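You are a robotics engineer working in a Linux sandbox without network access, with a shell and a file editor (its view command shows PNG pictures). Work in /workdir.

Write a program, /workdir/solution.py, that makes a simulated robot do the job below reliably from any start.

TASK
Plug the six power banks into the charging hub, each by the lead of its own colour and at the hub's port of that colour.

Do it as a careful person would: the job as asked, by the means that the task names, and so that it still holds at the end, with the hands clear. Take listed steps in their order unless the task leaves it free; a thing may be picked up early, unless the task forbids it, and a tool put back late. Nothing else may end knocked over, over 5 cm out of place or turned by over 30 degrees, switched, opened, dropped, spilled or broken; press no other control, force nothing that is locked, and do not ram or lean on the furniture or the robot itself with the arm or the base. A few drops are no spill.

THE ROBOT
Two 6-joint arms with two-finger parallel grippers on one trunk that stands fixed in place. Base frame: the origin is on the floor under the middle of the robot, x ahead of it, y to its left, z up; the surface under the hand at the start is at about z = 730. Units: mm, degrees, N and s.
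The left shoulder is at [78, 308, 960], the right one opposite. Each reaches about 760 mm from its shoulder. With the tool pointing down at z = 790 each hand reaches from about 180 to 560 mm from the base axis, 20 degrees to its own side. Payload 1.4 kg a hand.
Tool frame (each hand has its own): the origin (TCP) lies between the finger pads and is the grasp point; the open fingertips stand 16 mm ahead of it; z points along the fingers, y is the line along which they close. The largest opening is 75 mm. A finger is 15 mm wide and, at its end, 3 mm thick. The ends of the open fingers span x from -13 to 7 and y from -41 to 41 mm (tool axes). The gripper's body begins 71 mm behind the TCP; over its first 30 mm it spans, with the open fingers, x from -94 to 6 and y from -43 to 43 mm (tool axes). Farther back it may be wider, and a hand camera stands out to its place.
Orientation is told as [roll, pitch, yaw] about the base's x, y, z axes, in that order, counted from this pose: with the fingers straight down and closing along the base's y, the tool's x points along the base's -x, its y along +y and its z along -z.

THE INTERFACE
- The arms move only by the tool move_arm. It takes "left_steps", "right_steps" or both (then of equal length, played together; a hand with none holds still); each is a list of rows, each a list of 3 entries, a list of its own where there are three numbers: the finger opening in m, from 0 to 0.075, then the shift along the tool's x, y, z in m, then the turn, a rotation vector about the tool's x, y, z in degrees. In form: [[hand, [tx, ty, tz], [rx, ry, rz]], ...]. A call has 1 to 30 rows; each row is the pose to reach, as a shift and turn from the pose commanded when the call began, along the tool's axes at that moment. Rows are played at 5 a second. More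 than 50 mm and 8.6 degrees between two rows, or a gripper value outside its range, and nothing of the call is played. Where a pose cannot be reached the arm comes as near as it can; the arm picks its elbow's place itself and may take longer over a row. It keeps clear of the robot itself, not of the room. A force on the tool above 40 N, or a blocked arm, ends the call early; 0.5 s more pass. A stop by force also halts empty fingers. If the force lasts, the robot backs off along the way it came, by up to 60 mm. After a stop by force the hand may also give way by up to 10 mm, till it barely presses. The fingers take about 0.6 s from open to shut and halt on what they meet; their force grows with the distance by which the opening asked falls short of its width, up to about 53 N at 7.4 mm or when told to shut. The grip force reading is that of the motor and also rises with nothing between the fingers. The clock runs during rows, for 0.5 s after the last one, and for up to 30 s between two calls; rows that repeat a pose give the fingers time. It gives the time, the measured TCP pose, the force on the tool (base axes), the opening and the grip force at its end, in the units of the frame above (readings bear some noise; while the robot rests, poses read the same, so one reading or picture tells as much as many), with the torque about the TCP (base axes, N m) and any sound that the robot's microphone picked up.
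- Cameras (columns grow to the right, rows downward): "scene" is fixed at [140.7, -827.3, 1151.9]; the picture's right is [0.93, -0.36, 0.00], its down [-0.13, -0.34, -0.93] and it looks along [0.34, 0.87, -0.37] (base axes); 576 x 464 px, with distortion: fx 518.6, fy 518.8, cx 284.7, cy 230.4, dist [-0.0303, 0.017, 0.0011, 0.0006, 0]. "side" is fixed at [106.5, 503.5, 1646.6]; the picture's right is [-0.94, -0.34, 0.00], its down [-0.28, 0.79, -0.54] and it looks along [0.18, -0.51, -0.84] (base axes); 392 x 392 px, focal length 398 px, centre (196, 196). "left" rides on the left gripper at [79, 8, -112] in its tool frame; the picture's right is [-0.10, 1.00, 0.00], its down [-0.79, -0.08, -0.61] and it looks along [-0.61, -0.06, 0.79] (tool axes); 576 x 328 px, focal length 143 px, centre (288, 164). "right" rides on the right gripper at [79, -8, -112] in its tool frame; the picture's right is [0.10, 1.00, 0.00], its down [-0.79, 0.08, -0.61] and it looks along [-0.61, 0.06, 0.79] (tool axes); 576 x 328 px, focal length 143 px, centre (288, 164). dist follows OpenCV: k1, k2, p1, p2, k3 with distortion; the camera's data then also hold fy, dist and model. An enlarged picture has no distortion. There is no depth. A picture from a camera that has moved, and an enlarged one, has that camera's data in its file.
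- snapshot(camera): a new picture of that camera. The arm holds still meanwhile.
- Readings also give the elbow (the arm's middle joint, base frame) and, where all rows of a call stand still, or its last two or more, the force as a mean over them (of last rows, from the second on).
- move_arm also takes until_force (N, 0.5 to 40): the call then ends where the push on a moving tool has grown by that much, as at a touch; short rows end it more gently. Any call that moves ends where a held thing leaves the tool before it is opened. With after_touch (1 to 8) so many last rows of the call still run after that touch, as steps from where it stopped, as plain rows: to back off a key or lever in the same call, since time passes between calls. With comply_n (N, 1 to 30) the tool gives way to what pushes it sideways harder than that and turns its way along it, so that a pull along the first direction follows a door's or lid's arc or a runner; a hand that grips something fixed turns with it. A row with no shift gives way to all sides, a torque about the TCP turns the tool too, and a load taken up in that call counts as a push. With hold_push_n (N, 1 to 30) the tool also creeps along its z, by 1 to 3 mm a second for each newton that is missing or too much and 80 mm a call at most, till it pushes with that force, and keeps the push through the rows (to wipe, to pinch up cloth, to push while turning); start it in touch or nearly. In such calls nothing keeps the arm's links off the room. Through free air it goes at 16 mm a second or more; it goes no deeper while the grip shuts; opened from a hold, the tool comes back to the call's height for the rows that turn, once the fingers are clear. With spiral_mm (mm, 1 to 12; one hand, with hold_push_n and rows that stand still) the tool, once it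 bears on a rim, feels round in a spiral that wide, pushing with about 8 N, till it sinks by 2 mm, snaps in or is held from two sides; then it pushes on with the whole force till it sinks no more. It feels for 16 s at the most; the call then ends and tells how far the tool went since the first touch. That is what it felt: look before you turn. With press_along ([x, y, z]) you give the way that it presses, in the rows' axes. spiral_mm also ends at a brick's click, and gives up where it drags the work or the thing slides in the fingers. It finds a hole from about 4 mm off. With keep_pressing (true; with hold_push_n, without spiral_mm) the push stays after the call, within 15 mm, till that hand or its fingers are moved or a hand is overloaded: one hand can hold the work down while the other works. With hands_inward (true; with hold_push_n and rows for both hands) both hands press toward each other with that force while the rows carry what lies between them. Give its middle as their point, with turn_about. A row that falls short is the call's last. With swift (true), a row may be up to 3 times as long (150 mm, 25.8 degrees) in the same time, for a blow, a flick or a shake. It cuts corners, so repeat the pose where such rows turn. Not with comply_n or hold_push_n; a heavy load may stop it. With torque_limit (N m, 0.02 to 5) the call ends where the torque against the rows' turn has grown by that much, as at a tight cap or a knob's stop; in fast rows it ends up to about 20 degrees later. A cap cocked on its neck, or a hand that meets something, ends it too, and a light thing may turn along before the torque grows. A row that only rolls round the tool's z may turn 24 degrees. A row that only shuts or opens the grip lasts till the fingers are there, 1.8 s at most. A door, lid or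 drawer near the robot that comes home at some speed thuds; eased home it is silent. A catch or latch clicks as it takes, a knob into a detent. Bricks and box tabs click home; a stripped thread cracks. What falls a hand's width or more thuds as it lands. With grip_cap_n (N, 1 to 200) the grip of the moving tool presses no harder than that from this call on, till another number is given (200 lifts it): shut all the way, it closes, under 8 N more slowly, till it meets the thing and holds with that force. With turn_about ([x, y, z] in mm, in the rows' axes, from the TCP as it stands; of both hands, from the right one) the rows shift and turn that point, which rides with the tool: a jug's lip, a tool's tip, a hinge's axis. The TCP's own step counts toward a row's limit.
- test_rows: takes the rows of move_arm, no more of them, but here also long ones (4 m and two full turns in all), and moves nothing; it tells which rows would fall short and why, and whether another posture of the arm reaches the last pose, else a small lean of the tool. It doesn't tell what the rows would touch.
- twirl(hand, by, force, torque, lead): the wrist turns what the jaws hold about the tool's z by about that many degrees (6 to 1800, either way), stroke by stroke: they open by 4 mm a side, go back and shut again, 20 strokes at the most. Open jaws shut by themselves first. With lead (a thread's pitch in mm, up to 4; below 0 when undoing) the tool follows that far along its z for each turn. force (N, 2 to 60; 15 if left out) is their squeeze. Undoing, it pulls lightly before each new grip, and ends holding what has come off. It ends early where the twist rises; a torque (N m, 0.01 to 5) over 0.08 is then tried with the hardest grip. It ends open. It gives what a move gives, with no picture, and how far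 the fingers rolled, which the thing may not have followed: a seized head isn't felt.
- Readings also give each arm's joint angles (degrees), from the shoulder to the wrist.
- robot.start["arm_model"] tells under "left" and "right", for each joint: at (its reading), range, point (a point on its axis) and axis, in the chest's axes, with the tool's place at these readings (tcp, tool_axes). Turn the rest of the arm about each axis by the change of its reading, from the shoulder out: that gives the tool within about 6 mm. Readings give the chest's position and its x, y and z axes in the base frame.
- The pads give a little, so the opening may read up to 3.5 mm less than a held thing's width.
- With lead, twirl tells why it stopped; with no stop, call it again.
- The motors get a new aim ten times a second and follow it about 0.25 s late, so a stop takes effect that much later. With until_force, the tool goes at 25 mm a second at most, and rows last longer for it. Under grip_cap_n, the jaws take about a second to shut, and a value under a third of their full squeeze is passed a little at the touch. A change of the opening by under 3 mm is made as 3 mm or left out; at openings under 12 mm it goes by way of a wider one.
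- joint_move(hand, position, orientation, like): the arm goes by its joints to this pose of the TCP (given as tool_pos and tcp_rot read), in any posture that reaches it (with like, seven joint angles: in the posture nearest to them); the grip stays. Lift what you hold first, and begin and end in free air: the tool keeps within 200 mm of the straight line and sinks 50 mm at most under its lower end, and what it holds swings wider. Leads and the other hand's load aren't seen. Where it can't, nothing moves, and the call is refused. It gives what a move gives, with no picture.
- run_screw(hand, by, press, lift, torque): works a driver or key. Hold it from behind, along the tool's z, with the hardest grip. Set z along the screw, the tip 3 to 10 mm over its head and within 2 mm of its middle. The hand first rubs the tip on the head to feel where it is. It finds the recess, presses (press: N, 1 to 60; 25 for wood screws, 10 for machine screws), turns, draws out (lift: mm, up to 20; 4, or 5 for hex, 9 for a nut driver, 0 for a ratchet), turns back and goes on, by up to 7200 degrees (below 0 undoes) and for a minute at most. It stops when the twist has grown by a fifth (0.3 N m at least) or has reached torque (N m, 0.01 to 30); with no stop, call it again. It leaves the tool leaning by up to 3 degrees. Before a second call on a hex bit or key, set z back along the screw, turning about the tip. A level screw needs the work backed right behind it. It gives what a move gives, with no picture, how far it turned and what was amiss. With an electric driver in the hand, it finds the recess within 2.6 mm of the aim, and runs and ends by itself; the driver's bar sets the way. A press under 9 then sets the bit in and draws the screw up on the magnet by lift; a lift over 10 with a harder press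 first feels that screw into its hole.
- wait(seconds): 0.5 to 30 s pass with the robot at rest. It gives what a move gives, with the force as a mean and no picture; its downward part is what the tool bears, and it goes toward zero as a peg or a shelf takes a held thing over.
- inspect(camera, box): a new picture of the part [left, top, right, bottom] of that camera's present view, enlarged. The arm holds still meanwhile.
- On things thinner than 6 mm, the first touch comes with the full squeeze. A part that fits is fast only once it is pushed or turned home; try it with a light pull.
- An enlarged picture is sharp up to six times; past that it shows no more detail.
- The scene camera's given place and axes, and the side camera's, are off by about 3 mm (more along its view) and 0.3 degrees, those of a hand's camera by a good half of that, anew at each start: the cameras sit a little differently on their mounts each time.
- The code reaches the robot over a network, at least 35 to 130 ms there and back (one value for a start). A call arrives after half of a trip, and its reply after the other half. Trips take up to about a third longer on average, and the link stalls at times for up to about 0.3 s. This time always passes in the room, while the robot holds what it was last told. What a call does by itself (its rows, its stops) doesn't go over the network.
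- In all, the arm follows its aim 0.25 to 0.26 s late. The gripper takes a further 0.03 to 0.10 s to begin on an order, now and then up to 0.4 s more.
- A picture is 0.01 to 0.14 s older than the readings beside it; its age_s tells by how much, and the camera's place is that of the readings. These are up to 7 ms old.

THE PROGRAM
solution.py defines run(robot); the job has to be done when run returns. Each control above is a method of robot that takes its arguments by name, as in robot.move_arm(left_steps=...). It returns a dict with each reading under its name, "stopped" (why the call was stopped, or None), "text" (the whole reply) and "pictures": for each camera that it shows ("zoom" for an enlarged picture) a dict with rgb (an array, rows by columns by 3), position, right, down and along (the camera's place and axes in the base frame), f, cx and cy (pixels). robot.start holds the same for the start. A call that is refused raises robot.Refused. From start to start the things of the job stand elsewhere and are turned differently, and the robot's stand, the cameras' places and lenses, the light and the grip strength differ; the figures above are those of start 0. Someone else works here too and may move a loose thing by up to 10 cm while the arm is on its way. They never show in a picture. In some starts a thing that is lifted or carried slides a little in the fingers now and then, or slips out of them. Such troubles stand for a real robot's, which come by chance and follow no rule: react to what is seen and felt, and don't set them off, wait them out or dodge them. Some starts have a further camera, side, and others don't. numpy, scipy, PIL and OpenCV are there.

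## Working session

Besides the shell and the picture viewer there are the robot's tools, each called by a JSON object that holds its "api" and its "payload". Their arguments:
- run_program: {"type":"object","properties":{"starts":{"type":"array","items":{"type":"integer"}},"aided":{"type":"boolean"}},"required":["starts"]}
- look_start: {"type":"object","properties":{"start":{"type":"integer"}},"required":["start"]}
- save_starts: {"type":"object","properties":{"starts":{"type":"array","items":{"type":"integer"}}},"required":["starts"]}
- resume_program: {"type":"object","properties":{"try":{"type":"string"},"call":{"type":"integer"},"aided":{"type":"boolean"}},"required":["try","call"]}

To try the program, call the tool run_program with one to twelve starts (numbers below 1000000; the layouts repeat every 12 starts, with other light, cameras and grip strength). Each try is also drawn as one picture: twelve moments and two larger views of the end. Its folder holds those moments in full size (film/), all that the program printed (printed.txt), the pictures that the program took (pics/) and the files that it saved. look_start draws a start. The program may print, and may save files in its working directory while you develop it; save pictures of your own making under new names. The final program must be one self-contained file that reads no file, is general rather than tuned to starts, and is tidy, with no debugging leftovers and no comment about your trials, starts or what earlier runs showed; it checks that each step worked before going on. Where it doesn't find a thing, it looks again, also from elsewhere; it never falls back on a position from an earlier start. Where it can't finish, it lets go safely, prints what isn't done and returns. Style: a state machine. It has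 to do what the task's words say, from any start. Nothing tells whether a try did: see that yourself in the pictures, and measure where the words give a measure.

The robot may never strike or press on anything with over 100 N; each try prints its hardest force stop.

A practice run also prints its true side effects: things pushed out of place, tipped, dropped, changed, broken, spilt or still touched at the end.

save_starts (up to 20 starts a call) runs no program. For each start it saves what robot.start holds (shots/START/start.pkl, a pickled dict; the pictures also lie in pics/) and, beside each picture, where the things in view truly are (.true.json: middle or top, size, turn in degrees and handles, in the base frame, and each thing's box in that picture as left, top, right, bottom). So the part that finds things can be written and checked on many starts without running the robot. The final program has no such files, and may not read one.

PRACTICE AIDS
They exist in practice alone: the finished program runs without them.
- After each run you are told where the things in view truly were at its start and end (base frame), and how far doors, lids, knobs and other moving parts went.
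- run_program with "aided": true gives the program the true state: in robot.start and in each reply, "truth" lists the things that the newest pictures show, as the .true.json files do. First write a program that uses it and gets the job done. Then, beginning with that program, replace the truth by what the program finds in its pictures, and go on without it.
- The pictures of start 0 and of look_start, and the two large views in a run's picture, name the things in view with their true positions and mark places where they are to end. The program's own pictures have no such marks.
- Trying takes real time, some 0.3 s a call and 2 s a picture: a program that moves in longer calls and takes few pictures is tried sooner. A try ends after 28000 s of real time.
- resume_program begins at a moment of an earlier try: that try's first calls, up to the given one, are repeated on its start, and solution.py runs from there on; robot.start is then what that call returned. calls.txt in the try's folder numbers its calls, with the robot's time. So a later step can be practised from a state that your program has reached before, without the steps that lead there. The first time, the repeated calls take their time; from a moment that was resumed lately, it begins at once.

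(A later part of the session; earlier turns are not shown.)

```bash
cd /workdir && sed -n 300,640p src/h_job.py; cat mk.py; cat src/z_log.py 2>/dev/null || ls . src
```

```text
        sought = self.next_ends()
        if not sought:
            return self.finish if self.reviewed else self.review
        trouble = {end: min(grasp.cost() for grasp in grasps(end.plug)) if end.plug else 4 * AWKWARD for end in sought}
        leads = {end.colour: [each for each in sought if each.colour == end.colour] for end in sought}
        harm = np.zeros((len(COLOURS), len(COLOURS)))
        for end, other in product(self.ends, sought):
            harm[end.colour, other.colour] += end.colour != other.colour and end.hampers(other)
        done = [colour for colour in range(len(COLOURS)) if colour not in leads]

        def cost(order):
            return (sum(harm[done + list(order[:i]), colour].sum() ** 2 for i, colour in enumerate(order))
                    + sum(min(trouble[end], 10) / 8 + 2 * end.setbacks for end in leads[order[0]]))

        order = min(permutations(leads), key=cost)
        dbg('choose', ''.join(COLOURS[c][0] for c in order), ' '.join('%s%s(%s):%.1f' % (COLOURS[e.colour][0], e.shape.name[0].upper(), '%d,%d,%d' % (*e.plug.T[:2, 3], angles(e.plug.T)[2]) if e.plug else '-', trouble[e]) for e in sought))  #D
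        self.end = end = max(leads[order[0]], key=lambda end: (
            max(trouble[end], AWKWARD), not (end.partner in sought and end.partner.plug and end.would_bury(end.partner)), end.shape is LARGE))
        if end.plug:
            return self.study
        return self.scan if len(leads) > 1 else self.review if end.pushed and not self.reviewed else self.trace

    def study(self):
        """Looks closely at the plug, and settles which arm takes it, how, and where to."""
        end = self.end
        x, y = end.plug.T[:2, 3]
        self.look_down([min(x + 50, -30), y, 130], np.interp(x, [-120, -50], [-3, 12]))
        view = self.arm.look(end.plug.T[:3, 3] - 25 * end.plug.T[:3, 0], 3.5)
        near = [plug for plug in self.chart(view).plugs(end.colour) if plug.shape is end.shape]
        if not near:
            dbg('  lost', mark(view, end.plug))  #D
            end.plug, end.misgrips = None, end.misgrips + 1
            if end.misgrips > 1:
                return self.trace
            raise Trouble('it is not where it was seen')
        end.plug, end.place = near[0], near[0].T[:3, 3]
        dbg('  study', end.plug.T[:3, 3], angles(end.plug.T), '%.2f' % end.plug.trust, mark(view, end.plug))  #D
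        servers = [arm for arm in self.arms if self.can_serve(arm, end)]
        chance = np.random.default_rng(self.setbacks)
        costs = {grasp: grasp.cost() + end.misgrips * (1.5 + chance.random()) for grasp in grasps(end.plug)}
        ways = sorted(product(costs, self.arms), key=lambda way: costs[way[0]] + 2 * (way[1] not in servers) + 0.01 * (way[1] is not self.arm))
        for grasp, arm in ways:
            if costs[grasp] < AWKWARD + min(end.moves, 4) + 2 * end.partner.seated and self.can_take(arm, grasp):
                self.grasp = grasp
                self.use(arm)
                self.drop = None if grasp.firm and arm in servers else self.free_place()
                dbg('  grasp', arm.side, 'firm' if grasp.firm else (grasp.spot[:2, 3], angles(grasp.spot)[2].round()), 'play %d sweep %d cost %.1f first %.1f snag %d shove %d' % (grasp.opening - grasp.width + .1, grasp.sweep, grasp.cost(), min(costs.values()), grasp.snag(), grasp.shove()), '' if self.drop is None else 'drop %s %d' % (self.drop[:2, 3], angles(self.drop)[2]))  #D
                return self.hover
        dbg('  awkward %.1f' % min(costs.values()))  #D
        return self.trace

    def trace(self):
        """Looks at the whole lead of a plug that is hidden or hard to get at, and settles how to tug it into the open."""
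        end, other, self.plan = self.end, self.end.partner, None
        end.moves += 1
        for y in [end.place[1]] if end.plug else self.arm.sign * np.array([170, -170, 0]):
            self.look_down([-220, y, 170], -15)
            self.look_down([-90, y, 170])
        line = self.plan.follow(end.colour, flat(end.plug.T)) if end.plug else []
        if len(line) < 20:
            line = self.plan.course(end.colour)
            if len(line) < 20:
                raise Trouble('its lead does not show')
            tips = line[[0, -1]]
            known = other.port if other.seated else other.place if other.plug else None
            wanted = astray(tips) + self.plan.at(tips, self.plan.crowding(end.colour)) if known is None else norm(tips - known, axis=1)
            line = line if wanted[0] > wanted[1] else line[::-1]
        end.place = line[0]
        ways = tugs(self.plan, end.colour, line, other.port * [1, 1, 0] if other.seated else None)
        LOG[self.plan.view.n].update(line=line, plan=self.plan.kind)  #D
        chance = np.random.default_rng(self.setbacks)
        for tug in sorted(ways[:600], key=lambda tug: tug.cost + 3 * end.setbacks * chance.random()):
            for arm in sorted(self.arms, key=lambda arm: arm is not self.nearer_arm(tug.spot[1, 3])):
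                poses = [tug.tool_pose(height, share) for height in (0, 70) for share in (0, 1)]
                if all(arm.reserve(T) >= 0 and arm.room(T, tug.OPENING, self.solids()) > 3 for T in poses):
                    self.tug = tug
                    self.use(arm)
                    dbg('  tug', arm.side, line[0, :2], tug.spot[:2, 3], tug.way[:2], 'cost %.1f best %.1f' % (tug.cost, ways[0].cost), '#%d' % self.plan.view.n)  #D
                    return self.pinch
        raise Trouble('no hand can get at it')

    def pinch(self):
        """Finds the cable from just above, and pinches it."""
        arm, tug = self.arm, self.tug
        arm.offsets, arm.opening = arm.usual_offsets, tug.OPENING
        arm.move(tug.tool_pose(90), tug.tool_pose(45))
        self.lead = 0.8 * (arm.joints(tug.tool_pose(45)) - arm.q)
        strands = Plan(arm.look(tug.spot[:3, 3], 3), self.solids()).strands(self.end.colour)
        off = [carry(inv(strand), tug.spot[:3, 3]) for strand in strands]
        if not any(norm(each) < 18 for each in off):
            raise Trouble('its cable is not where it was seen')
        nearest = np.argmin(norm(off, axis=1))
        tug.spot = pose(carry(strands[nearest], off[nearest] * [1, 0, 0]), tug.spot[:3, :3])
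        arm.move(tug.tool_pose(20), lead=self.lead, pace=10)
        self.lead = self.lead + 0.7 * (arm.joints(tug.tool_pose(20)) - arm.q)
        arm.move(tug.tool_pose(-4), lead=self.lead, pace=6)
        arm.grip(0)
        dbg('  pinch', arm.gap, off[nearest], carry(inv(tug.spot), arm.fingertips()))  #D
        if not 0.6 < arm.gap < 4.6:
            raise Trouble(f'the fingers shut to {arm.gap:.0f} mm on its cable')
        return self.pull

    def pull(self):
        """Pulls the cable along the table, and lets go of it."""
        arm, tug = self.arm, self.tug
        arm.move(tug.tool_pose(tug.HEIGHT, 0.1), tug.tool_pose(tug.HEIGHT, 1), tug.tool_pose(3, 1), lead=self.lead, pace=10)
        slipped = arm.gap < 0.6
        arm.grip(tug.OPENING)
        arm.move(tug.tool_pose(90, 1), pace=25, rest=0)
        if slipped:
            raise Trouble('its cable slipped out of the fingers')
        self.end.misgrips = 0
        return self.scan

    def hover(self):
        """Brings the fingers over the plug, and measures its place from there."""
        arm, grasp = self.arm, self.grasp
        self.end.misgrips += 1
        arm.offsets, arm.opening = arm.usual_offsets, NARROW
        arm.move(grasp.tool_pose(90, grasp.sweep), grasp.tool_pose(48, grasp.sweep))
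        self.lead = 0.8 * (arm.joints(grasp.tool_pose(48, grasp.sweep)) - arm.q)
        arm.register(arm.look(carry(arm.where(), [0, 0, 30]), 2), self.station.parts)
        self.measure_lying()
        return self.descend

    def descend(self):
        """Lowers the fingers round the plug. They open only just above it, so that no cable gets between them."""
        arm, grasp = self.arm, self.grasp
        above = grasp.tool_pose(14, grasp.sweep)
        for attempt in range(4):
            arm.move(*[grasp.tool_pose(30, grasp.sweep)] * (attempt > 0), above, lead=self.lead, pace=8)
            self.lead = self.lead + 0.7 * (arm.joints(above) - arm.q)
            error = carry(inv(grasp.frame()), arm.fingertips()) - [grasp.sweep, 0, 14]
            dbg('  err', error)  #D
            if (abs(error[:2]) < [3, (grasp.opening - grasp.width) / 6]).all():
                break
        arm.grip(grasp.opening)
        if grasp.sweep:
            arm.move(grasp.tool_pose(0, grasp.sweep), grasp.tool_pose(0, -3), lead=self.lead, pace=5, rest=0)
        arm.move(grasp.tool_pose(-2), lead=self.lead, pace=4)
        return self.take

    def take(self):
        """Makes sure that the plug lies between the fingers, and shuts them."""
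        arm, grasp, plug = self.arm, self.grasp, self.grasp.plug
        ahead, height = 0, -2
        for attempt in range(5):
            error = self.measure_lying()
            if abs(error[1]) > (grasp.opening - grasp.width) / 2 + 2.5:
                raise Trouble('a finger came down on it')
            if attempt == 4 or (abs(error[0]) < 3 and error[2] < 3):
                break
            ahead, height = np.clip(ahead - 0.8 * error[0], -16, 16), height - np.clip(error[2] - 1.5, 0, 3)
            arm.move(grasp.tool_pose(5, ahead), grasp.tool_pose(height, ahead), lead=self.lead, pace=4)
        off = inv(grasp.frame()) @ arm.where()
        arm.grip(0)
        dbg('  gap', arm.gap, carry(inv(grasp.frame()), arm.fingertips()))  #D
        if not self.holding() or arm.gap > grasp.width + 0.6:
            arm.look(plug.T[:3, 3], 4)  #D
            raise Trouble(f'the fingers shut to {arm.gap:.0f} mm on it')
        self.end.misgrips = self.tries = 0
        squared = pose(off[:3, 3] * [1, 0, 1], tool((0, 0, 0), np.degrees(np.arcsin(off[0, 2])))[:3, :3])
        self.held = inv(grasp.frame() @ squared) @ pose(plug.T[:3, 3], euler(0, *angles(plug.T)[1:]))
        return self.lift

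    def lift(self):
        """Draws the plug out from under other cables, and raises it."""
        arm, grasp = self.arm, self.grasp
        back = pose(-grasp.snag() * flat(grasp.plug.T)[:3, 0])
        if grasp.snag():
            arm.move(back @ grasp.tool_pose(4), pace=10, rest=0)
        arm.move(back @ grasp.tool_pose(CARRY_HEIGHT), pace=15, rest=0)
        self.check_grip()
        return self.offer if self.drop is None else self.shift

    def shift(self):
        """Lays the plug on its free place."""
        arm, grasp, end = self.arm, self.grasp, self.end
        grasp.plug.T = self.drop
        self.travel(grasp.tool_pose(CARRY_HEIGHT))
        hanging = -carry(grasp.tool_pose(0) @ self.held, end.shape.bounds)[:, 2].min()
        arm.move(grasp.tool_pose(20), pace=15, rest=0)
        arm.move(grasp.tool_pose(max(hanging - 3, -1)), pace=6)
        arm.grip(grasp.width + 14)
        arm.move(grasp.tool_pose(90), rest=0)
        end.moves, end.place = end.moves + 1, self.drop[:3, 3]
        return self.scan

    def offer(self):
        """Measures the held plug before a port of another colour, and brings it in front of its own."""
        arm, end = self.arm, self.end
        ports = np.array([other.port[1] - end.port[1] for other in self.ends if other is not end])
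        aside = ports[(abs(ports) - 0.3 * arm.sign * ports).argmin()]
        self.travel(pose([0, aside, 0]) @ end.staged @ inv(self.held))
        registered = arm.register(arm.look(end.port + [0, aside / 2, 0], 2.2), self.station.parts)
        self.seat_view = arm.look((arm.where() @ self.held)[:3, 3], 6), arm.where()
        shown = self.measure_held([(0, 0, rise) for rise in (-3, 0, 3)], (-16, -8, 0, 8, 16))
        shift, _, _, roll, pitch, yaw = self.seat()
        finger = carry(end.at_port(end.shape.seated) @ inv(self.held), fingers(arm.gap)[0])
        if not (shown and shift < 8 and abs(pitch) < 11 and max(abs(roll), abs(yaw)) < 8 and finger[finger[:, 2] < 50, 0].max() < 1):
            dbg('  BAD SEAT')  #D
            self.drop = self.free_place()
            return self.shift
        arm.move(end.staged @ inv(self.held), pace=15, rest=0)
        arm.move(pose([0, 0, 3]) @ end.at_port(-22) @ inv(self.held), pace=10, rest=0)
        self.lead = np.zeros(6)
        self.touch((-16, -12, -10, -8, -6, -6), ())
        self.lead = self.joints_at(-6) - arm.q
        if not (arm.register(arm.look(end.port, 2.6), self.station.parts, (3, 1.5, 0.7), least=45) or registered):
            raise Trouble('its port does not show')
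        return self.align

    def align(self):
        """Touches the port with the tip again and again, each time aiming off by the last error.

        The touches also tell how far the plug is from the camera. A tip that stays put in spite of a new aim is
        already held by the port's mouth.
        """
        arm, end = self.arm, self.end
        aside = np.array([(0, 0, 0), (0, 0, 0), (0, 0, 0.9), (0, 0, -0.9)][self.tries])
        last = last_lead = None
        for touch in range(10):
            self.touch((-12, -12, -10, -8, -6, -4, -2, 0, 2), (1, 1) if touch else (3, 3, 1, 1))
            error = self.tip_offset() - aside
            if error[0] < -8:
                raise Trouble('something is in the way of its port')
            if last is not None and norm(error - last) < 0.35 and abs(error[1:]).max() < 3.5:
                self.lead = last_lead
                dbg('  go stuck', error)  #D
                return self.push
            ray = end.port - (arm.where() @ arm.mount)[:3, 3]
            nearer = -ray / ray[0] * (error[0] - 0.5) * (0.4 if touch and abs(error[0]) < 1.5 else 0.9)
            self.held = inv(arm.where()) @ pose(nearer) @ arm.where() @ self.held
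            if norm(nearer) > 1.5:
                self.measure_held([(0, 0, 0)], [0])
            last, last_lead = carry(arm.where() @ self.held, end.shape.tip) - end.port - aside, self.lead
            if abs(last[1:]).max() < 0.9 + 0.07 * touch and (touch == 0 or error[0] < 1.8):
                dbg('  go', last)  #D
                return self.push
            self.lead = self.lead + 0.6 * (arm.joints(pose(-last * [0, 1, 1]) @ arm.where()) - arm.q)
        raise Trouble('it does not come in line with its port')

    def push(self):
        """Pushes the plug home, harder each time as long as it is going in."""
        arm, end = self.arm, self.end
        end.pushed, self.reviewed = True, False
        for force in (end.shape.force, end.shape.force + 4, end.shape.force + 8):
            self.press(2, force)
            snapped, depth = arm.snapped, self.tip_offset()[0]
            dbg('  F', force)  #D
            if snapped and depth > end.shape.seated - 3:
                return self.release
            if depth < 1.5:
                break
        if depth > end.shape.seated - 2:
            return self.release
        self.press(-10, -14 if depth > 2 else -5)
        arm.move(end.at_port(-25) @ inv(self.held), end.staged @ inv(self.held), pace=10, rest=0)
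        self.tries += 1
        if self.tries > 3:
            raise Trouble('it does not go into its port')
        return self.offer

    def release(self):
        """Takes the load off the plug in its port, and lets go of it."""
        arm, end = self.arm, self.end
        arm.move(end.at_port(self.depth()) @ inv(self.held), lead=self.lead, rest=1)
        arm.grip(2 * end.shape.half[1] + 10)
        arm.move(pose([0, 0, 25]) @ arm.where(), pose([-10, 0, 70]) @ arm.where(), pace=18, rest=0)
        end.seated = True
        return self.scan

    def review(self):
        """Looks at every port, till its plug has shown twice, and goes back to a plug that is not home."""
        self.end = self.drop = None
        self.reviewed, depths = True, {end: [] for end in self.ends}
        for arm in self.arms:
            arm.heard_pop = False
        for end in sorted(self.ends, key=lambda end: -self.arm.sign * end.port[1]):
            for aside in (-15, 15, 0) if end.seated else (0,):
                if len(depths[end]) < 2:
                    y = end.port[1] + aside
                    self.look_down([-30, y, 130])
                    view = self.arm.look([-25, y, PORT_HEIGHT], 3)
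                    for other in self.ends:
                        if abs(other.port[1] - y) < 95 and (depth := other.depth_in(view)) is not None:
                            depths[other].append(depth)
        dbg('review', ' '.join(COLOURS[e.colour][0] + e.shape.name[0].upper() + str(np.array(depths[e]) - e.shape.seated) for e in self.ends))  #D
        for end, seen in depths.items():
            end.seated = bool(seen) and np.median(seen) > end.shape.seated - 1.8 - 0.7 * end.repeats
        for end in self.open_ends():
            if depths[end]:
                end.repeats += 1
                end.moves += 1
                self.end, self.grasp, self.reviewed = end, end.port_grasp(np.median(depths[end])), False
                self.use(max(self.arms, key=lambda arm: arm.reserve(self.grasp.tool_pose(0))))
                return self.regrip
        return self.scan

    def regrip(self):
        """Takes hold of a plug that is in its port, but not home."""
        arm, grasp = self.arm, self.grasp
        arm.offsets, arm.opening, self.lead, self.tries = arm.usual_offsets, grasp.opening, np.zeros(6), 0
        arm.move(grasp.tool_pose(70), grasp.tool_pose(35))
        if not arm.register(arm.look(self.end.port, 2.4), self.station.parts, least=40):
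            raise Trouble('its port does not show')
        for height in (24, 16, 0):
            arm.move(grasp.tool_pose(height), lead=self.lead, pace=5)
            self.lead = self.lead + 0.7 * (arm.joints(grasp.tool_pose(height)) - arm.q)
        arm.grip(0)
        dbg('  gap', arm.gap, carry(inv(grasp.frame()), arm.fingertips()))  #D
        if not self.holding() or arm.gap > grasp.width + 0.6:
            raise Trouble(f'the fingers shut to {arm.gap:.0f} mm on it')
        self.held = inv(arm.where()) @ grasp.plug.T
        return self.push

    def recover(self):
        """Gets clear. A plug that was on its way to its port is laid on a free place; any other is let go of."""
        arm = self.arm
        if self.held is not None and self.holding() and arm.fingertips()[2] > 12 and self.depth() < 1.5:
            back = pose([min(-90 - arm.fingertips()[0], 0), 0, 0]) @ arm.where()
            if self.drop is None:
                self.drop = self.free_place()
                arm.move(back, pose([0, 0, CARRY_HEIGHT - arm.fingertips()[2]]) @ back, pace=10, rest=0)
                return self.shift
            arm.move(back, pose([0, 0, 5 - arm.fingertips()[2]]) @ back, pace=10)
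        self.end = None
        arm.grip(min(arm.gap + 12, OPEN))
        arm.move(pose([0, 0, max(110 - arm.where()[2, 3], 0)]) @ arm.where(), pace=20, rest=0)
        return self.scan if self.ends else self.survey

    def finish(self):
        for arm in self.arms:
            self.park(arm)


def run(robot):
    Job(robot).run()
# python mk.py [final] [max=N] [res=rundir:call] [X.py]
import sys,glob,pickle,base64
s=''.join(open(f).read() for f in sorted(glob.glob('/workdir/src/[a-y]_*.py')))
if 'final' in sys.argv:
    s=''.join(l for l in s.splitlines(True) if not l.rstrip().endswith('#D'))
else:
    s+=open('/workdir/z_log.py').read()
    for a in sys.argv[1:]:
        if a.startswith('max='): s+='MAXCALLS=%s\n'%a[4:]
        elif a.startswith('res='):
            d,c=a[4:].split(':'); C=pickle.load(open(glob.glob('/workdir/runs/%s*/check.pkl'%d)[0],'rb'))
            s+='RESUME=(%s,"%s")\n'%(c,base64.b64encode(C[int(c)]).decode())
        else: s+=open(a).read()
compile(s,'solution.py','exec'); open('/workdir/solution.py','w').write(s)
.:
ba.pkl
core.py
dev.py
dry.py
e1.py
e10.py
e11.py
e12.py
e13.py
e14.py
e15.py
e16.py
e17.py
e18.py
e19.py
e2.py
e20.py
e21.py
e22.py
e3.py
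e4.py
e5.py
e6.py
e7.py
e8.py
e9.py
fitlib.py
held020.pkl
hue.py
last.sh
lib0.py
mk.py
mk.sh
mkres.py
mont.py
pics
plot.py
pnp.pkl
r1.py
runs
shots
solution.py
src
src_020
src_023
src_old
start0
t1.py
t2.py
t3.py
t4.py
t5.py
t6.py
t7.py
t8.py
t9.py
v
vis0.py
x1.py
x2.py
x3.py
z_log.py

src:
a_geom.py
b_vision.py
c_things.py
d_arm.py
e_survey.py
f_plugs.py
g_grasp.py
h_job.py
```

```bash
cd /workdir && cat z_log.py && cat e20.py && python mk.py max=1100 && timeout 500 python dry.py 2>&1 | tail -5; python mk.py max=1100
```

```text
import pickle, time, traceback, zlib
LOG=[]; CALLS=[0]; CHECK={}; NOW=[0,'']
np.set_printoptions(suppress=True,precision=1,linewidth=170,formatter={'float_kind':lambda v:'%.1f'%v})
_f=open('out.txt','w')
def dbg(*a): print(*a,file=_f,flush=True)
_look=Arm.look
def look(self,target,zoom):
    v=_look(self,target,zoom); v.n=len(LOG)
    LOG.append(dict(side=self.side,jpg=cv2.imencode('.png',v.rgb)[1],f=v.f,c=v.centre,read=v.read,q=v.q,T=v.T,cast=self.cast,tag=NOW[1],offsets=self.offsets.copy(),station=self.station.copy(),hand=self.read,gap=self.gap,fingers=v.fingers,t=NOW[0]))
    return v
Arm.look=look
_reg=Arm.register
def register(self,view,*a,**k):
    ok=_reg(self,view,*a,**k); LOG[view.n].update(T=view.T,reg=ok); return ok
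Arm.register=register
def mark(v,plug):
    LOG[v.n].update(plug=plug.T,shape=plug.shape.name,colour=plug.colour,T=v.T); return '#%d'%v.n
class Spy:
    def __init__(s,r): s.r=r; s.start=r.start; s.Refused=r.Refused
    def __getattr__(s,n):
        def call(**k):
            CALLS[0]+=1; r=getattr(s.r,n)(**k); NOW[0]=r.get('t',NOW[0])
            if r.get('heard') or r.get('stopped'): dbg('   !',r.get('t'),r.get('stopped'),r.get('heard'))
            if CALLS[0]>MAXCALLS: raise SystemExit
            return r
        return call
class _P(pickle.Pickler):
    def persistent_id(s,o):
        if isinstance(o,Spy): return 'robot'
        if o is LARGE: return 'L'
        if o is SMALL: return 'S'
        if isinstance(o,Part): return 'part'
        if isinstance(o,type) and o.__name__ in('Job','Arm','Chain','View','Station','End','Plug','Plan','Grasp','Tug'): return 'c'+o.__name__
        if isinstance(o,View) and getattr(o,'n',None) is not None: return 'view'
        if isinstance(o,Plan) and o is not s.keep[0] and o is not s.keep[1]: return 'view'
def checkpoint(job,state):
    import io
    NOW[1]=state.__name__
    if state.__name__ in('scan','study','trace','offer','review','finish'): dbg('>',state.__name__,job.end.name if job.end and state.__name__ in('study','trace') else '','@%d %.0fs'%(CALLS[0],NOW[0]))
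    if state.__name__ in('scan','study','trace','offer','review'):
        b=io.BytesIO(); lens=[(a.lens.hue,a.lens.purity,a.lens.light,a.lens.tinted,a.lens.rgb) for a in job.arms]
        for a in job.arms: a.lens.hue=a.lens.purity=a.lens.light=a.lens.tinted=a.lens.rgb=None
        P=_P(b); P.keep=(job.plan,job.end and job.end.plug and job.end.plug.plan); P.dump((job,state.__name__)); CHECK[CALLS[0]]=zlib.compress(b.getvalue(),1)
def run(robot):
    import io,base64
    t0=time.time(); spy=Spy(robot); state=None
    try:
        if RESUME:
            class U(pickle.Unpickler):
                def persistent_load(s,i): return spy if i=='robot' else LARGE if i=='L' else SMALL if i=='S' else globals()[i[1:]] if i[0]=='c' else None
            job,name=U(io.BytesIO(zlib.decompress(base64.b64decode(RESUME[1])))).load(); state=getattr(job,name); CALLS[0]=RESUME[0]
            st=job.station; st.parts=hub_parts(st.hub_colours)+[p for c,y in st.bank_ports.items() for p in bank_parts(y,c)]
        else: job=Job(spy)
        (EXPERIMENT or Job.run)(job,state)
    except SystemExit: dbg('MAXCALLS')
    except Exception: dbg(traceback.format_exc()); print('CRASH',traceback.format_exc()[-400:])
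    finally:
        dbg('real %.0fs cpu %.0fs calls %d sim %.0f'%(time.time()-t0,time.process_time(),CALLS[0],NOW[0]))
        pickle.dump(dict(log=LOG),open('log.pkl','wb')); pickle.dump(CHECK,open('check.pkl','wb'))
RESUME=None; MAXCALLS=4000; EXPERIMENT=None
# compact story of a run: one line for each study
import sys,glob,re
for d in sorted(glob.glob('/workdir/runs/%s*'%sys.argv[1])):
    print('==',d[-10:]); line=''; n=0
    for l in open(d+'/out.txt').read().split('\n'):
        w=l.split()
        if not w: continue
        pic=(re.findall(r'#\d+',l) or [''])[-1]
        if l.startswith('> study'): line+='\n%s %s%s'%(w[-2],w[2][0],w[3][0].upper()); n=0
        elif l.startswith('  study'): m=re.findall(r'-?[\d.]+',l); line+=' (%.0f,%.0f,%.0f) t%s%s'%(float(m[0]),float(m[1]),float(m[5]),m[6],pic)
        elif l.startswith('> trace'): line+='\n%s %s%s trace'%(w[-2],w[2][0],w[3][0].upper())
        elif l.startswith('  awk'): line+=' awk'+w[1]
        elif l.startswith('  tug'): m=re.findall(r'-?[\d.]+',l); line+=' %s src(%.0f,%.0f) at(%.0f,%.0f) by(%.0f,%.0f) c%.1f'%(w[1][0].upper(),*map(float,m[:7]))+pic
        elif l.startswith('  pinch'): line+=' p'+w[1]
        elif l.startswith('choose') and len(w[1])>1: line+='\n'+w[1]
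        elif l.startswith('  lost'): line+=' lost'+pic
        elif l.startswith('  grasp'):
            m=re.search(r'array\(\[(-?[\d.]+).*float64\((-?[\d.]+)',l)
            line+=' '+w[1][0].upper()+(' firm' if not m else ' at%.0f/%.0f'%(float(m[1]),float(m[2])))+''.join(' %s%s'%(k[:2],w[w.index(k)+1]) for k in('sweep','cost','snag','shove') if float(w[w.index(k)+1])>.9)+(' drop' if 'drop' in l else '')
        elif l.startswith('  lying'): n+=1; last='ly%dx%s%s'%(n,w[1],pic)
        elif l.startswith('  gap'): line+=' '+last+' g'+w[1]; n=0
        elif l.startswith('  tip'): n+=1; tip=l[l.index('[')+1:].split()[0]
        elif l.startswith('> offer'): n=0
        elif l.startswith('  go'): line+=' go%d%s'%(n,'s' if 'stuck' in l else ''); n=0
        elif l.startswith('  F '): line+=' F%s>%s'%(w[1],tip); n=0
        elif l.startswith('  BAD'): line+=' BAD'
        elif l.startswith('   !'): line+=' !'+('blk' if 'blocked' in l else 'force' if 'force' in l else 'left' if 'left the' in l else '')+(w[-1] if w[-1]!='None' else '')
        elif l.startswith('TROUBLE'): line+=(' '+last if 'where it' in l and n else '')+' T:'+l[8:40]; n=0
        elif l.startswith('review'): line+='\nreview '+' '.join(k+('%.1f'%sorted(map(float,v.split()))[len(v.split())//2] if v.split() else '-') for k,v in re.findall(r'(\w\w)\[(.*?)\]',l))
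        elif l.startswith(('real','MAX','Trace','> finish')): line+='\n'+l
    print(line)
{'scan': 15, 'choose': 14, 'study': 13, 'hover': 6, 'T: it is not where it was seen': 3, 'recover': 7, 'descend': 3, 'take': 2, 'lift': 2, 'offer': 1, 'shift': 2, 'trace': 7, 'pinch': 7, 'pull': 7, 'T: its cable slipped out of th': 4}
```

{"api": "run_program", "payload": {"starts": [0,3,4,6]}}

```text
start 0: the program ran to its end; ended at 1109 s after 883 calls; force stops 1, the hardest at 40 N; side effects: none; picture: runs/026_start0/film.png
truly, at the start (base frame, mm): orange lead middle [355.0, 100.0, 732.0]; orange large plug middle [474.0, 134.0, 734.0], turned -64.0 degrees; orange small plug middle [455.0, 173.0, 734.0], turned -64.0 degrees; red lead middle [349.0, 65.0, 732.0]; red large plug middle [472.0, 85.0, 734.0], turned -91.0 degrees; red small plug middle [471.0, 41.0, 734.0], turned -91.0 degrees; blue lead middle [361.0, 6.0, 732.0]; blue large plug middle [473.0, -48.0, 734.0], turned -105.0 degrees; blue small plug middle [484.0, -5.0, 734.0], turned -105.0 degrees; yellow lead middle [329.0, -140.0, 732.0]; yellow large plug middle [453.0, -140.0, 734.0], turned -100.0 degrees; yellow small plug middle [445.0, -183.0, 734.0], turned -100.0 degrees; purple lead middle [292.0, -216.0, 732.0]; purple large plug middle [400.0, -277.0, 734.0], turned -109.0 degrees; purple small plug middle [414.0, -236.0, 734.0], turned -109.0 degrees; green lead middle [317.0, -361.0, 732.0]
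truly, at the end (base frame, mm): orange lead middle [410.0, -251.0, 747.0]; orange large plug middle [518.0, -190.0, 764.0], turned -90.0 degrees; orange small plug middle [517.0, -320.0, 764.0], turned -91.0 degrees; red lead middle [408.0, 11.0, 740.0]; red large plug middle [517.0, -82.0, 764.0], turned -90.0 degrees; red small plug middle [392.0, 170.0, 741.0], turned -67.0 degrees; blue lead middle [439.0, -126.0, 752.0]; blue large plug middle [517.0, -46.0, 764.0], turned -89.0 degrees; blue small plug middle [516.0, -274.0, 764.0], turned -92.0 degrees; yellow lead middle [439.0, -42.0, 752.0]; yellow large plug middle [518.0, -154.0, 764.0], turned -90.0 degrees; yellow small plug middle [518.0, 74.0, 764.0], turned -89.0 degrees; purple lead middle [433.0, -240.0, 748.0]; purple large plug middle [517.0, -118.0, 764.0], turned -89.0 degrees; purple small plug middle [517.0, -364.0, 764.0], turned -92.0 degrees; green lead middle [409.0, 53.0, 744.0]
yellow small plug: the fingers shut to 0 mm on it
yellow small plug: the fingers shut to 13 mm on it
yellow small plug: the fingers shut to 13 mm on it
yellow small plug: the fingers shut to 13 mm on it
yellow small plug: it is not where it was seen
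yellow small plug: it is not where it was seen
yellow small plug: it is not where it was seen
red small plug: the left arm was stopped: stopped in row 11 (left hand): the force on the tool passed its limit at 40 N (the readings are from after the stop); the commanded pose is now the measured one
red small plug: it is not where it was seen
red small plug: the fingers shut to 0 mm on its cable
red small plug: the fingers shut to 12 mm on its cable
red small plug: no hand can get at it
red small plug: the left arm was stopped: stopped in row 4 (left hand): the held thing left the tool; the commanded pose is now the measured one
red small plug: it is not where it was seen
Not done: the red small plug is not in its port.

start 3: the program ran to its end; ended at 1429 s after 1101 calls; force stops 0; side effects: none; picture: runs/026_start3/film.png
truly, at the start (base frame, mm): orange lead middle [291.0, 216.0, 732.0]; orange large plug middle [412.0, 243.0, 734.0], turned -67.0 degrees; orange small plug middle [394.0, 284.0, 734.0], turned -67.0 degrees; red lead middle [358.0, 222.0, 734.0]; red large plug middle [483.0, 196.0, 734.0], turned -129.0 degrees; red small plug middle [455.0, 162.0, 734.0], turned -129.0 degrees; blue lead middle [380.0, 39.0, 732.0]; blue large plug middle [504.0, 32.0, 734.0], turned -83.0 degrees; blue small plug middle [498.0, 76.0, 734.0], turned -83.0 degrees; yellow lead middle [373.0, -64.0, 732.0]; yellow large plug middle [486.0, -12.0, 734.0], turned -75.0 degrees; yellow small plug middle [497.0, -54.0, 734.0], turned -75.0 degrees; purple lead middle [313.0, -164.0, 734.0]; purple large plug middle [440.0, -161.0, 735.0], turned -77.0 degrees; purple small plug middle [422.0, -107.0, 734.0], turned -81.0 degrees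; green lead middle [353.0, -189.0, 733.0]
truly, at the end (base frame, mm): orange lead middle [377.0, -94.0, 745.0]; orange large plug middle [517.0, -90.0, 764.0], turned -90.0 degrees; orange small plug middle [354.0, -172.0, 736.0], turned -123.0 degrees; red lead middle [435.0, 142.0, 749.0]; red large plug middle [517.0, 18.0, 764.0], turned -90.0 degrees; red small plug middle [517.0, 265.0, 764.0], turned -89.0 degrees; blue lead middle [443.0, -49.0, 752.0]; blue large plug middle [517.0, 54.0, 764.0], turned 92.0 degrees; blue small plug middle [515.0, -174.0, 764.0], turned -92.0 degrees; yellow lead middle [441.0, 35.0, 752.0]; yellow large plug middle [518.0, -54.0, 764.0], turned -90.0 degrees; yellow small plug middle [517.0, 174.0, 764.0], turned -88.0 degrees; purple lead middle [432.0, -124.0, 744.0]; purple large plug middle [517.0, -18.0, 764.0], turned -90.0 degrees; purple small plug middle [517.0, -263.0, 764.0], turned -96.0 degrees; green lead middle [338.0, -87.0, 741.0]
green large plug: it is not where it was seen
green large plug: it is not where it was seen
orange small plug: it is not where it was seen
orange small plug: it is not where it was seen
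orange small plug: it is not where it was seen
orange small plug: the fingers shut to 7 mm on it
green large plug: the fingers shut to 8 mm on it
green large plug: the fingers shut to 8 mm on it
orange small plug: it is not where it was seen
green large plug: it is not where it was seen
orange small plug: its cable is not where it was seen
green large plug: it is not where it was seen
green small plug: it is not where it was seen
green small plug: it is not where it was seen
green small plug: it is not where it was seen
green small plug: the fingers shut to 0 mm on its cable
green small plug: the fingers shut to 8 mm on its cable
green small plug: it is not where it was seen
green small plug: it is not where it was seen
orange small plug: it is not where it was seen

start 4: the program ran to its end; ended at 1124 s after 931 calls; force stops 0; side effects: none; picture: runs/026_start4/film.png
truly, at the start (base frame, mm): orange lead middle [296.0, 288.0, 732.0]; orange large plug middle [400.0, 220.0, 734.0], turned -113.0 degrees; orange small plug middle [417.0, 261.0, 734.0], turned -113.0 degrees; red lead middle [271.0, 121.0, 732.0]; red large plug middle [393.0, 144.0, 734.0], turned -90.0 degrees; red small plug middle [393.0, 100.0, 734.0], turned -90.0 degrees; blue lead middle [382.0, 77.0, 734.0]; blue large plug middle [499.0, 113.0, 734.0], turned -62.0 degrees; blue small plug middle [479.0, 152.0, 734.0], turned -62.0 degrees; yellow lead middle [357.0, 10.0, 732.0]; yellow large plug middle [478.0, -15.0, 734.0], turned -112.0 degrees; yellow small plug middle [462.0, -56.0, 734.0], turned -112.0 degrees; purple lead middle [334.0, -215.0, 732.0]; purple large plug middle [449.0, -182.0, 734.0], turned -69.0 degrees; purple small plug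 middle [436.0, -139.0, 734.0], turned -59.0 degrees; green lead middle [286.0, -306.0, 732.0]
truly, at the end (base frame, mm): orange lead middle [411.0, -154.0, 746.0]; orange large plug middle [518.0, -90.0, 764.0], turned -90.0 degrees; orange small plug middle [517.0, -220.0, 764.0], turned -90.0 degrees; red lead middle [432.0, 147.0, 746.0]; red large plug middle [516.0, 21.0, 764.0], turned -98.0 degrees; red small plug middle [518.0, 265.0, 764.0], turned -89.0 degrees; blue lead middle [420.0, -47.0, 752.0]; blue large plug middle [517.0, 55.0, 764.0], turned -92.0 degrees; blue small plug middle [517.0, -175.0, 764.0], turned -90.0 degrees; yellow lead middle [438.0, 54.0, 748.0]; yellow large plug middle [518.0, -54.0, 764.0], turned -90.0 degrees; yellow small plug middle [517.0, 175.0, 764.0], turned -89.0 degrees; purple lead middle [427.0, -136.0, 755.0]; purple large plug middle [517.0, -18.0, 764.0], turned -90.0 degrees; purple small plug middle [517.0, -264.0, 764.0], turned -92.0 degrees; green lead middle [410.0, 154.0, 747.0]
yellow large plug: something is in the way of its port
orange small plug: the fingers shut to 13 mm on it
orange small plug: the fingers shut to 13 mm on it
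orange small plug: the fingers shut to 13 mm on it
orange small plug: the fingers shut to 13 mm on it

start 6: the program ran to its end; ended at 955 s after 722 calls; force stops 0; side effects: none; picture: runs/026_start6/film.png
truly, at the start (base frame, mm): orange lead middle [273.0, 305.0, 732.0]; orange large plug middle [394.0, 335.0, 734.0], turned -66.0 degrees; orange small plug middle [376.0, 375.0, 734.0], turned -66.0 degrees; red lead middle [256.0, 165.0, 732.0]; red large plug middle [378.0, 193.0, 734.0], turned -87.0 degrees; red small plug middle [378.0, 149.0, 734.0], turned -87.0 degrees; blue lead middle [373.0, 150.0, 732.0]; blue large plug middle [497.0, 137.0, 734.0], turned -86.0 degrees; blue small plug middle [493.0, 180.0, 734.0], turned -86.0 degrees; yellow lead middle [290.0, 56.0, 732.0]; yellow large plug middle [413.0, 75.0, 734.0], turned -91.0 degrees; yellow small plug middle [412.0, 31.0, 734.0], turned -91.0 degrees; purple lead middle [305.0, -83.0, 732.0]; purple large plug middle [424.0, -50.0, 734.0], turned -64.0 degrees; purple small plug middle [405.0, -11.0, 734.0], turned -64.0 degrees; green lead middle [329.0, -182.0, 732.0]
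truly, at the end (base frame, mm): orange lead middle [410.0, -53.0, 745.0]; orange large plug middle [517.0, 9.0, 764.0], turned -88.0 degrees; orange small plug middle [518.0, -119.0, 764.0], turned -91.0 degrees; red lead middle [432.0, 241.0, 746.0]; red large plug middle [517.0, 119.0, 764.0], turned -91.0 degrees; red small plug middle [516.0, 365.0, 764.0], turned -89.0 degrees; blue lead middle [413.0, 70.0, 745.0]; blue large plug middle [517.0, 154.0, 764.0], turned -90.0 degrees; blue small plug middle [484.0, -53.0, 736.0], turned -138.0 degrees; yellow lead middle [428.0, 160.0, 745.0]; yellow large plug middle [517.0, 46.0, 764.0], turned -90.0 degrees; yellow small plug middle [516.0, 275.0, 764.0], turned -89.0 degrees; purple lead middle [434.0, -42.0, 745.0]; purple large plug middle [517.0, 82.0, 764.0], turned -89.0 degrees; purple small plug middle [518.0, -164.0, 764.0], turned -91.0 degrees; green lead middle [408.0, 253.0, 746.0]
blue small plug: it does not come in line with its port
blue small plug: something is in the way of its port
green small plug: it is not where it was seen
green small plug: it is not where it was seen
green small plug: a finger came down on it
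green small plug: it is not where it was seen
review: the left arm was stopped: stopped in row 2 (left hand): the arm was blocked (forearm on something outside); the commanded pose is now the measured one
```

```bash
cd /workdir && python e20.py 026_start0 && python e20.py 026_start6
```

```text
== 026_start0

brygpo
@27 bL (-58,53,-16) t1.45#13 R firm ly2x0.84#16 g14.7 go1 !snap F22>8.8
@56 bS (-44,97,-31) t1.34#24 R firm ly2x0.86#27 g11.3 go1 !snap F21>6.3
rygpo
@86 rL (-79,144,62) t1.52#36 R firm ly2x0.86#39 g14.7 go1 !snap F22>8.4
@114 rS (-58,113,53) t1.52#47 L firm ly2x0.81#50 g11.3 go4 !snap F21>8.2
ygpo
@156 yL (-78,-39,-10) t1.39#64 R firm sw25 co1.6 sh8 ly6x0.80#71 g15.0 BAD
@187 yS (-114,-78,-8) t1.37#76 R firm sw5 co4.7 sn15 ly6x0.89#83 g0.0 T:the fingers shut to 0 mm on it
gypo
@217 gL (-92,-231,3) t1.23#88 R firm ly2x0.86#91 g15.0 go1 !snap F22>8.4
@245 gS (-104,-251,-55) t1.39#99 R firm drop ly2x0.89#102 g11.3
@264 gS (-104,182,58) t1.45#105 L firm co2.6 ly2x0.89#108 g11.3 go1 F21>0.4 go1 !snap F21>6.7
ypo
@315 yL (-116,-18,3) t1.45#125 R firm sn14 ly2x0.91#128 g14.7 go1 !snap F22>8.8
@344 yS (-55,-95,5) t1.46#136 R firm ly5x0.80#142 g11.3 BAD
@372 yS (-112,120,10) t1.45#147 R firm co2.6 sn26 ly2x0.82#150 g13.3 T:the fingers shut to 13 mm on it
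@388 yS (-111,119,10) t1.41#154 R firm co3.2 sn26 ly2x0.84#157 g13.3 T:the fingers shut to 13 mm on it
@404 yS (-110,118,10) t1.39#161 R firm co3.7 sn25 ly2x0.74#164 g13.3 T:the fingers shut to 13 mm on it
pyo
@423 pL (-130,-176,-22) t1.25#169 R firm ly2x0.91#172 g14.7 go1 !snap F22>8.5
@452 pS (-106,-136,-72) t1.17#180 R firm ly2x0.86#183 g11.3 go4 F21>0.5 go1 !snap F21>6.6
oy
@503 oL (-59,235,28) t1.37#201 awk17.7
@507 oL trace L src(-59,235) at(-228,147) by(-52,-30) c-2.1#203 p1.6
@521 oL (-102,227,25) t1.38#207 R firm co3.1 sn18 ly3x0.91#211 g14.7 go1 !snap F22>8.4
@555 oS (-105,240,64) t1.42#219 R firm ly2x0.83#222 g11.3 go1 !snap F21>7.3
@584 yS (-108,120,11) t1.39#230 awk10.4
@587 yS trace R src(-108,120) at(-141,4) by(-39,-10) c-2.5#232 p1.6
@601 yS (-106,114,29) t1.12#236 R firm co5.6 sn26 ly1x0.30#238 T:it is not where it was seen
@611 yS (-106,114,29) t1.09#241 R firm co5.5 sn26 ly2x0.60#244 T:it is not where it was seen
@625 yS (-106,114,30) t1.09#247 R firm co5.6 sn25 ly1x0.32#249 T:it is not where it was seen
@635 yS (-106,114,29) t1.08#252 awk9.5
@638 yS trace R src(-106,114) at(-130,-3) by(-28,-28) c-1.8#254 p1.8
@652 yS (-102,94,36) t1.16#258 R firm co7.6 sn24 ly2x0.82#261 g11.5 go2 !snap F21>7.0
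review gL-0.4 gS0.0 bL-1.0 bS-0.5 rL-0.4 rS-0.5 pL0.3 pS2.1 yL-0.2 yS-0.2 oL0.1 oS1.3 ly2x0.82#261 g11.3 F21>4.7 F25>5.2 !blk F29>-10.2 !force T:the left arm was stopped: stoppe
@751 rS (-115,252,-180) t1.00#301 L at6/180 co4.2 sn16 sh5 drop ly2x0.28#304 T:it is not where it was seen
@765 rS lost#307
@768 rS trace L src(-64,272) at(-142,255) by(-69,-40) c-1.0#313 p0.0 T:the fingers shut to 0 mm on its 
@791 rS (-22,259,-0) t0.93#317 awk6.4
@794 rS trace L src(-22,259) at(-131,255) by(-69,-40) c-0.9#319 p11.5 T:the fingers shut to 12 mm on its
@807 rS (-68,243,-179) t0.94#323 awk36.4
@810 rS trace T:no hand can get at it
@818 rS lost#328
@821 rS trace L src(-58,276) at(-149,247) by(-39,-10) c-0.4#334 p1.4 !left T:the left arm was stopped: stoppe
@845 rS (-42,303,24) t0.96#338 L firm sw40 co2.9 sh12 ly1x0.44#340 T:it is not where it was seen
review gL0.3 gS0.3 bL-0.7 bS0.0 rL-0.2 rS- pL-0.2 pS2.3 yL-0.7 yS0.0 oL-0.4 oS1.5
> finish  @881 1106s
real 1378s cpu 58s calls 883 sim 1109
== 026_start6

rypbog
@26 rL (-152,93,3) t1.34#13 L firm ly2x0.91#16 g14.8 go1 !snap F22>9.3
@54 rS (-134,34,13) t1.13#24 L firm co5.9 ly2x0.86#27 g11.5 go2 !snap F21>7.1
ypbog
@89 yL (-117,-25,-1) t1.36#38 L firm ly2x0.91#41 g14.8 go2 !snap F22>8.8
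@119 yS (-79,-108,-18) t1.50#50 L firm ly2x0.86#53 g11.1 go3 !snap F21>6.8
pbog
@155 pS (-124,-114,22) t1.27#65 R firm ly2x0.86#68 g11.5 go1 !snap F21>6.4
@186 pL (-94,-148,71) t1.10#77 R firm ly2x0.82#80 g14.8 go3 !snap F22>9.2
bog
@223 bL (-35,35,9) t1.44#92 awk1.8
@226 bL trace L src(-35,35) at(-138,23) by(-116,-31) c-2.0#94 p1.5
@242 bL (-131,6,8) t1.35#99 L firm sn14 ly2x0.91#102 g14.8 go4s !snap F22>8.5
@278 bS (-38,78,-21) t1.36#113 awk0.4
@281 bS trace L src(-38,78) at(-145,104) by(-120,0) c-2.0#115 p1.9
@295 bS (-120,112,-3) t1.24#119 L firm co4.3 sn27 ly3x0.84#123 g11.5 T:it does not come in line with it
@346 bS (-46,-134,-38) t1.33#139 L firm ly4x0.81#144 g11.5 T:something is in the way of its p
@389 bS (-72,-106,-47) t1.22#155 L firm ly4x0.81#160 g11.5 go7 F21>13.3 F25>12.5 F29>22.6
og
@442 oL (-136,236,24) t1.15#178 L firm ly3x0.88#182 g14.8 go3 !snap F22>9.8
@478 oS (-134,247,81) t1.39#192 L firm drop ly2x0.86#195 g11.5
@501 oS (-86,-207,-64) t1.24#198 R firm co1.5 sn15 sh6 ly3x0.83#202 g11.5 go1 !snap F21>6.4
@532 gL (-81,-251,4) t1.30#210 awk6.1
@535 gL trace R src(-81,-251) at(-137,-256) by(-40,0) c-3.2#212 p1.9
@551 gL (-113,-256,-6) t1.43#217 L firm ly2x0.93#220 g14.8 go3s F22>5.4 !snap F26>11.2
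@591 gS (-92,-231,-69) t1.42#231 L firm sw35 co4.2 ly2x0.00#234 T:it is not where it was seen
@614 gS (-92,-230,-69) t1.38#237 L firm sw40 co3.8 ly2x0.17#240 T:it is not where it was seen
@636 gS (-92,-230,-69) t1.44#243 awk8.6
@639 gS trace R src(-92,-230) at(-141,-112) by(-52,30) c8.5#245 p1.5
@653 gS (-126,-191,-58) t1.48#249 L firm T:a finger came down on it
@673 gS (-127,-188,-64) t1.51#255 L firm sw20 ly1x0.00#257 T:it is not where it was seen
@683 gS (-127,-192,-57) t1.17#260 L firm sw5 co1.8 ly2x0.89#263 g11.5 go1 F21>3.9 !snap F25>7.3 !blk T:the left arm was stopped: stoppe
> finish  @720 952s
real 1183s cpu 37s calls 722 sim 955
```

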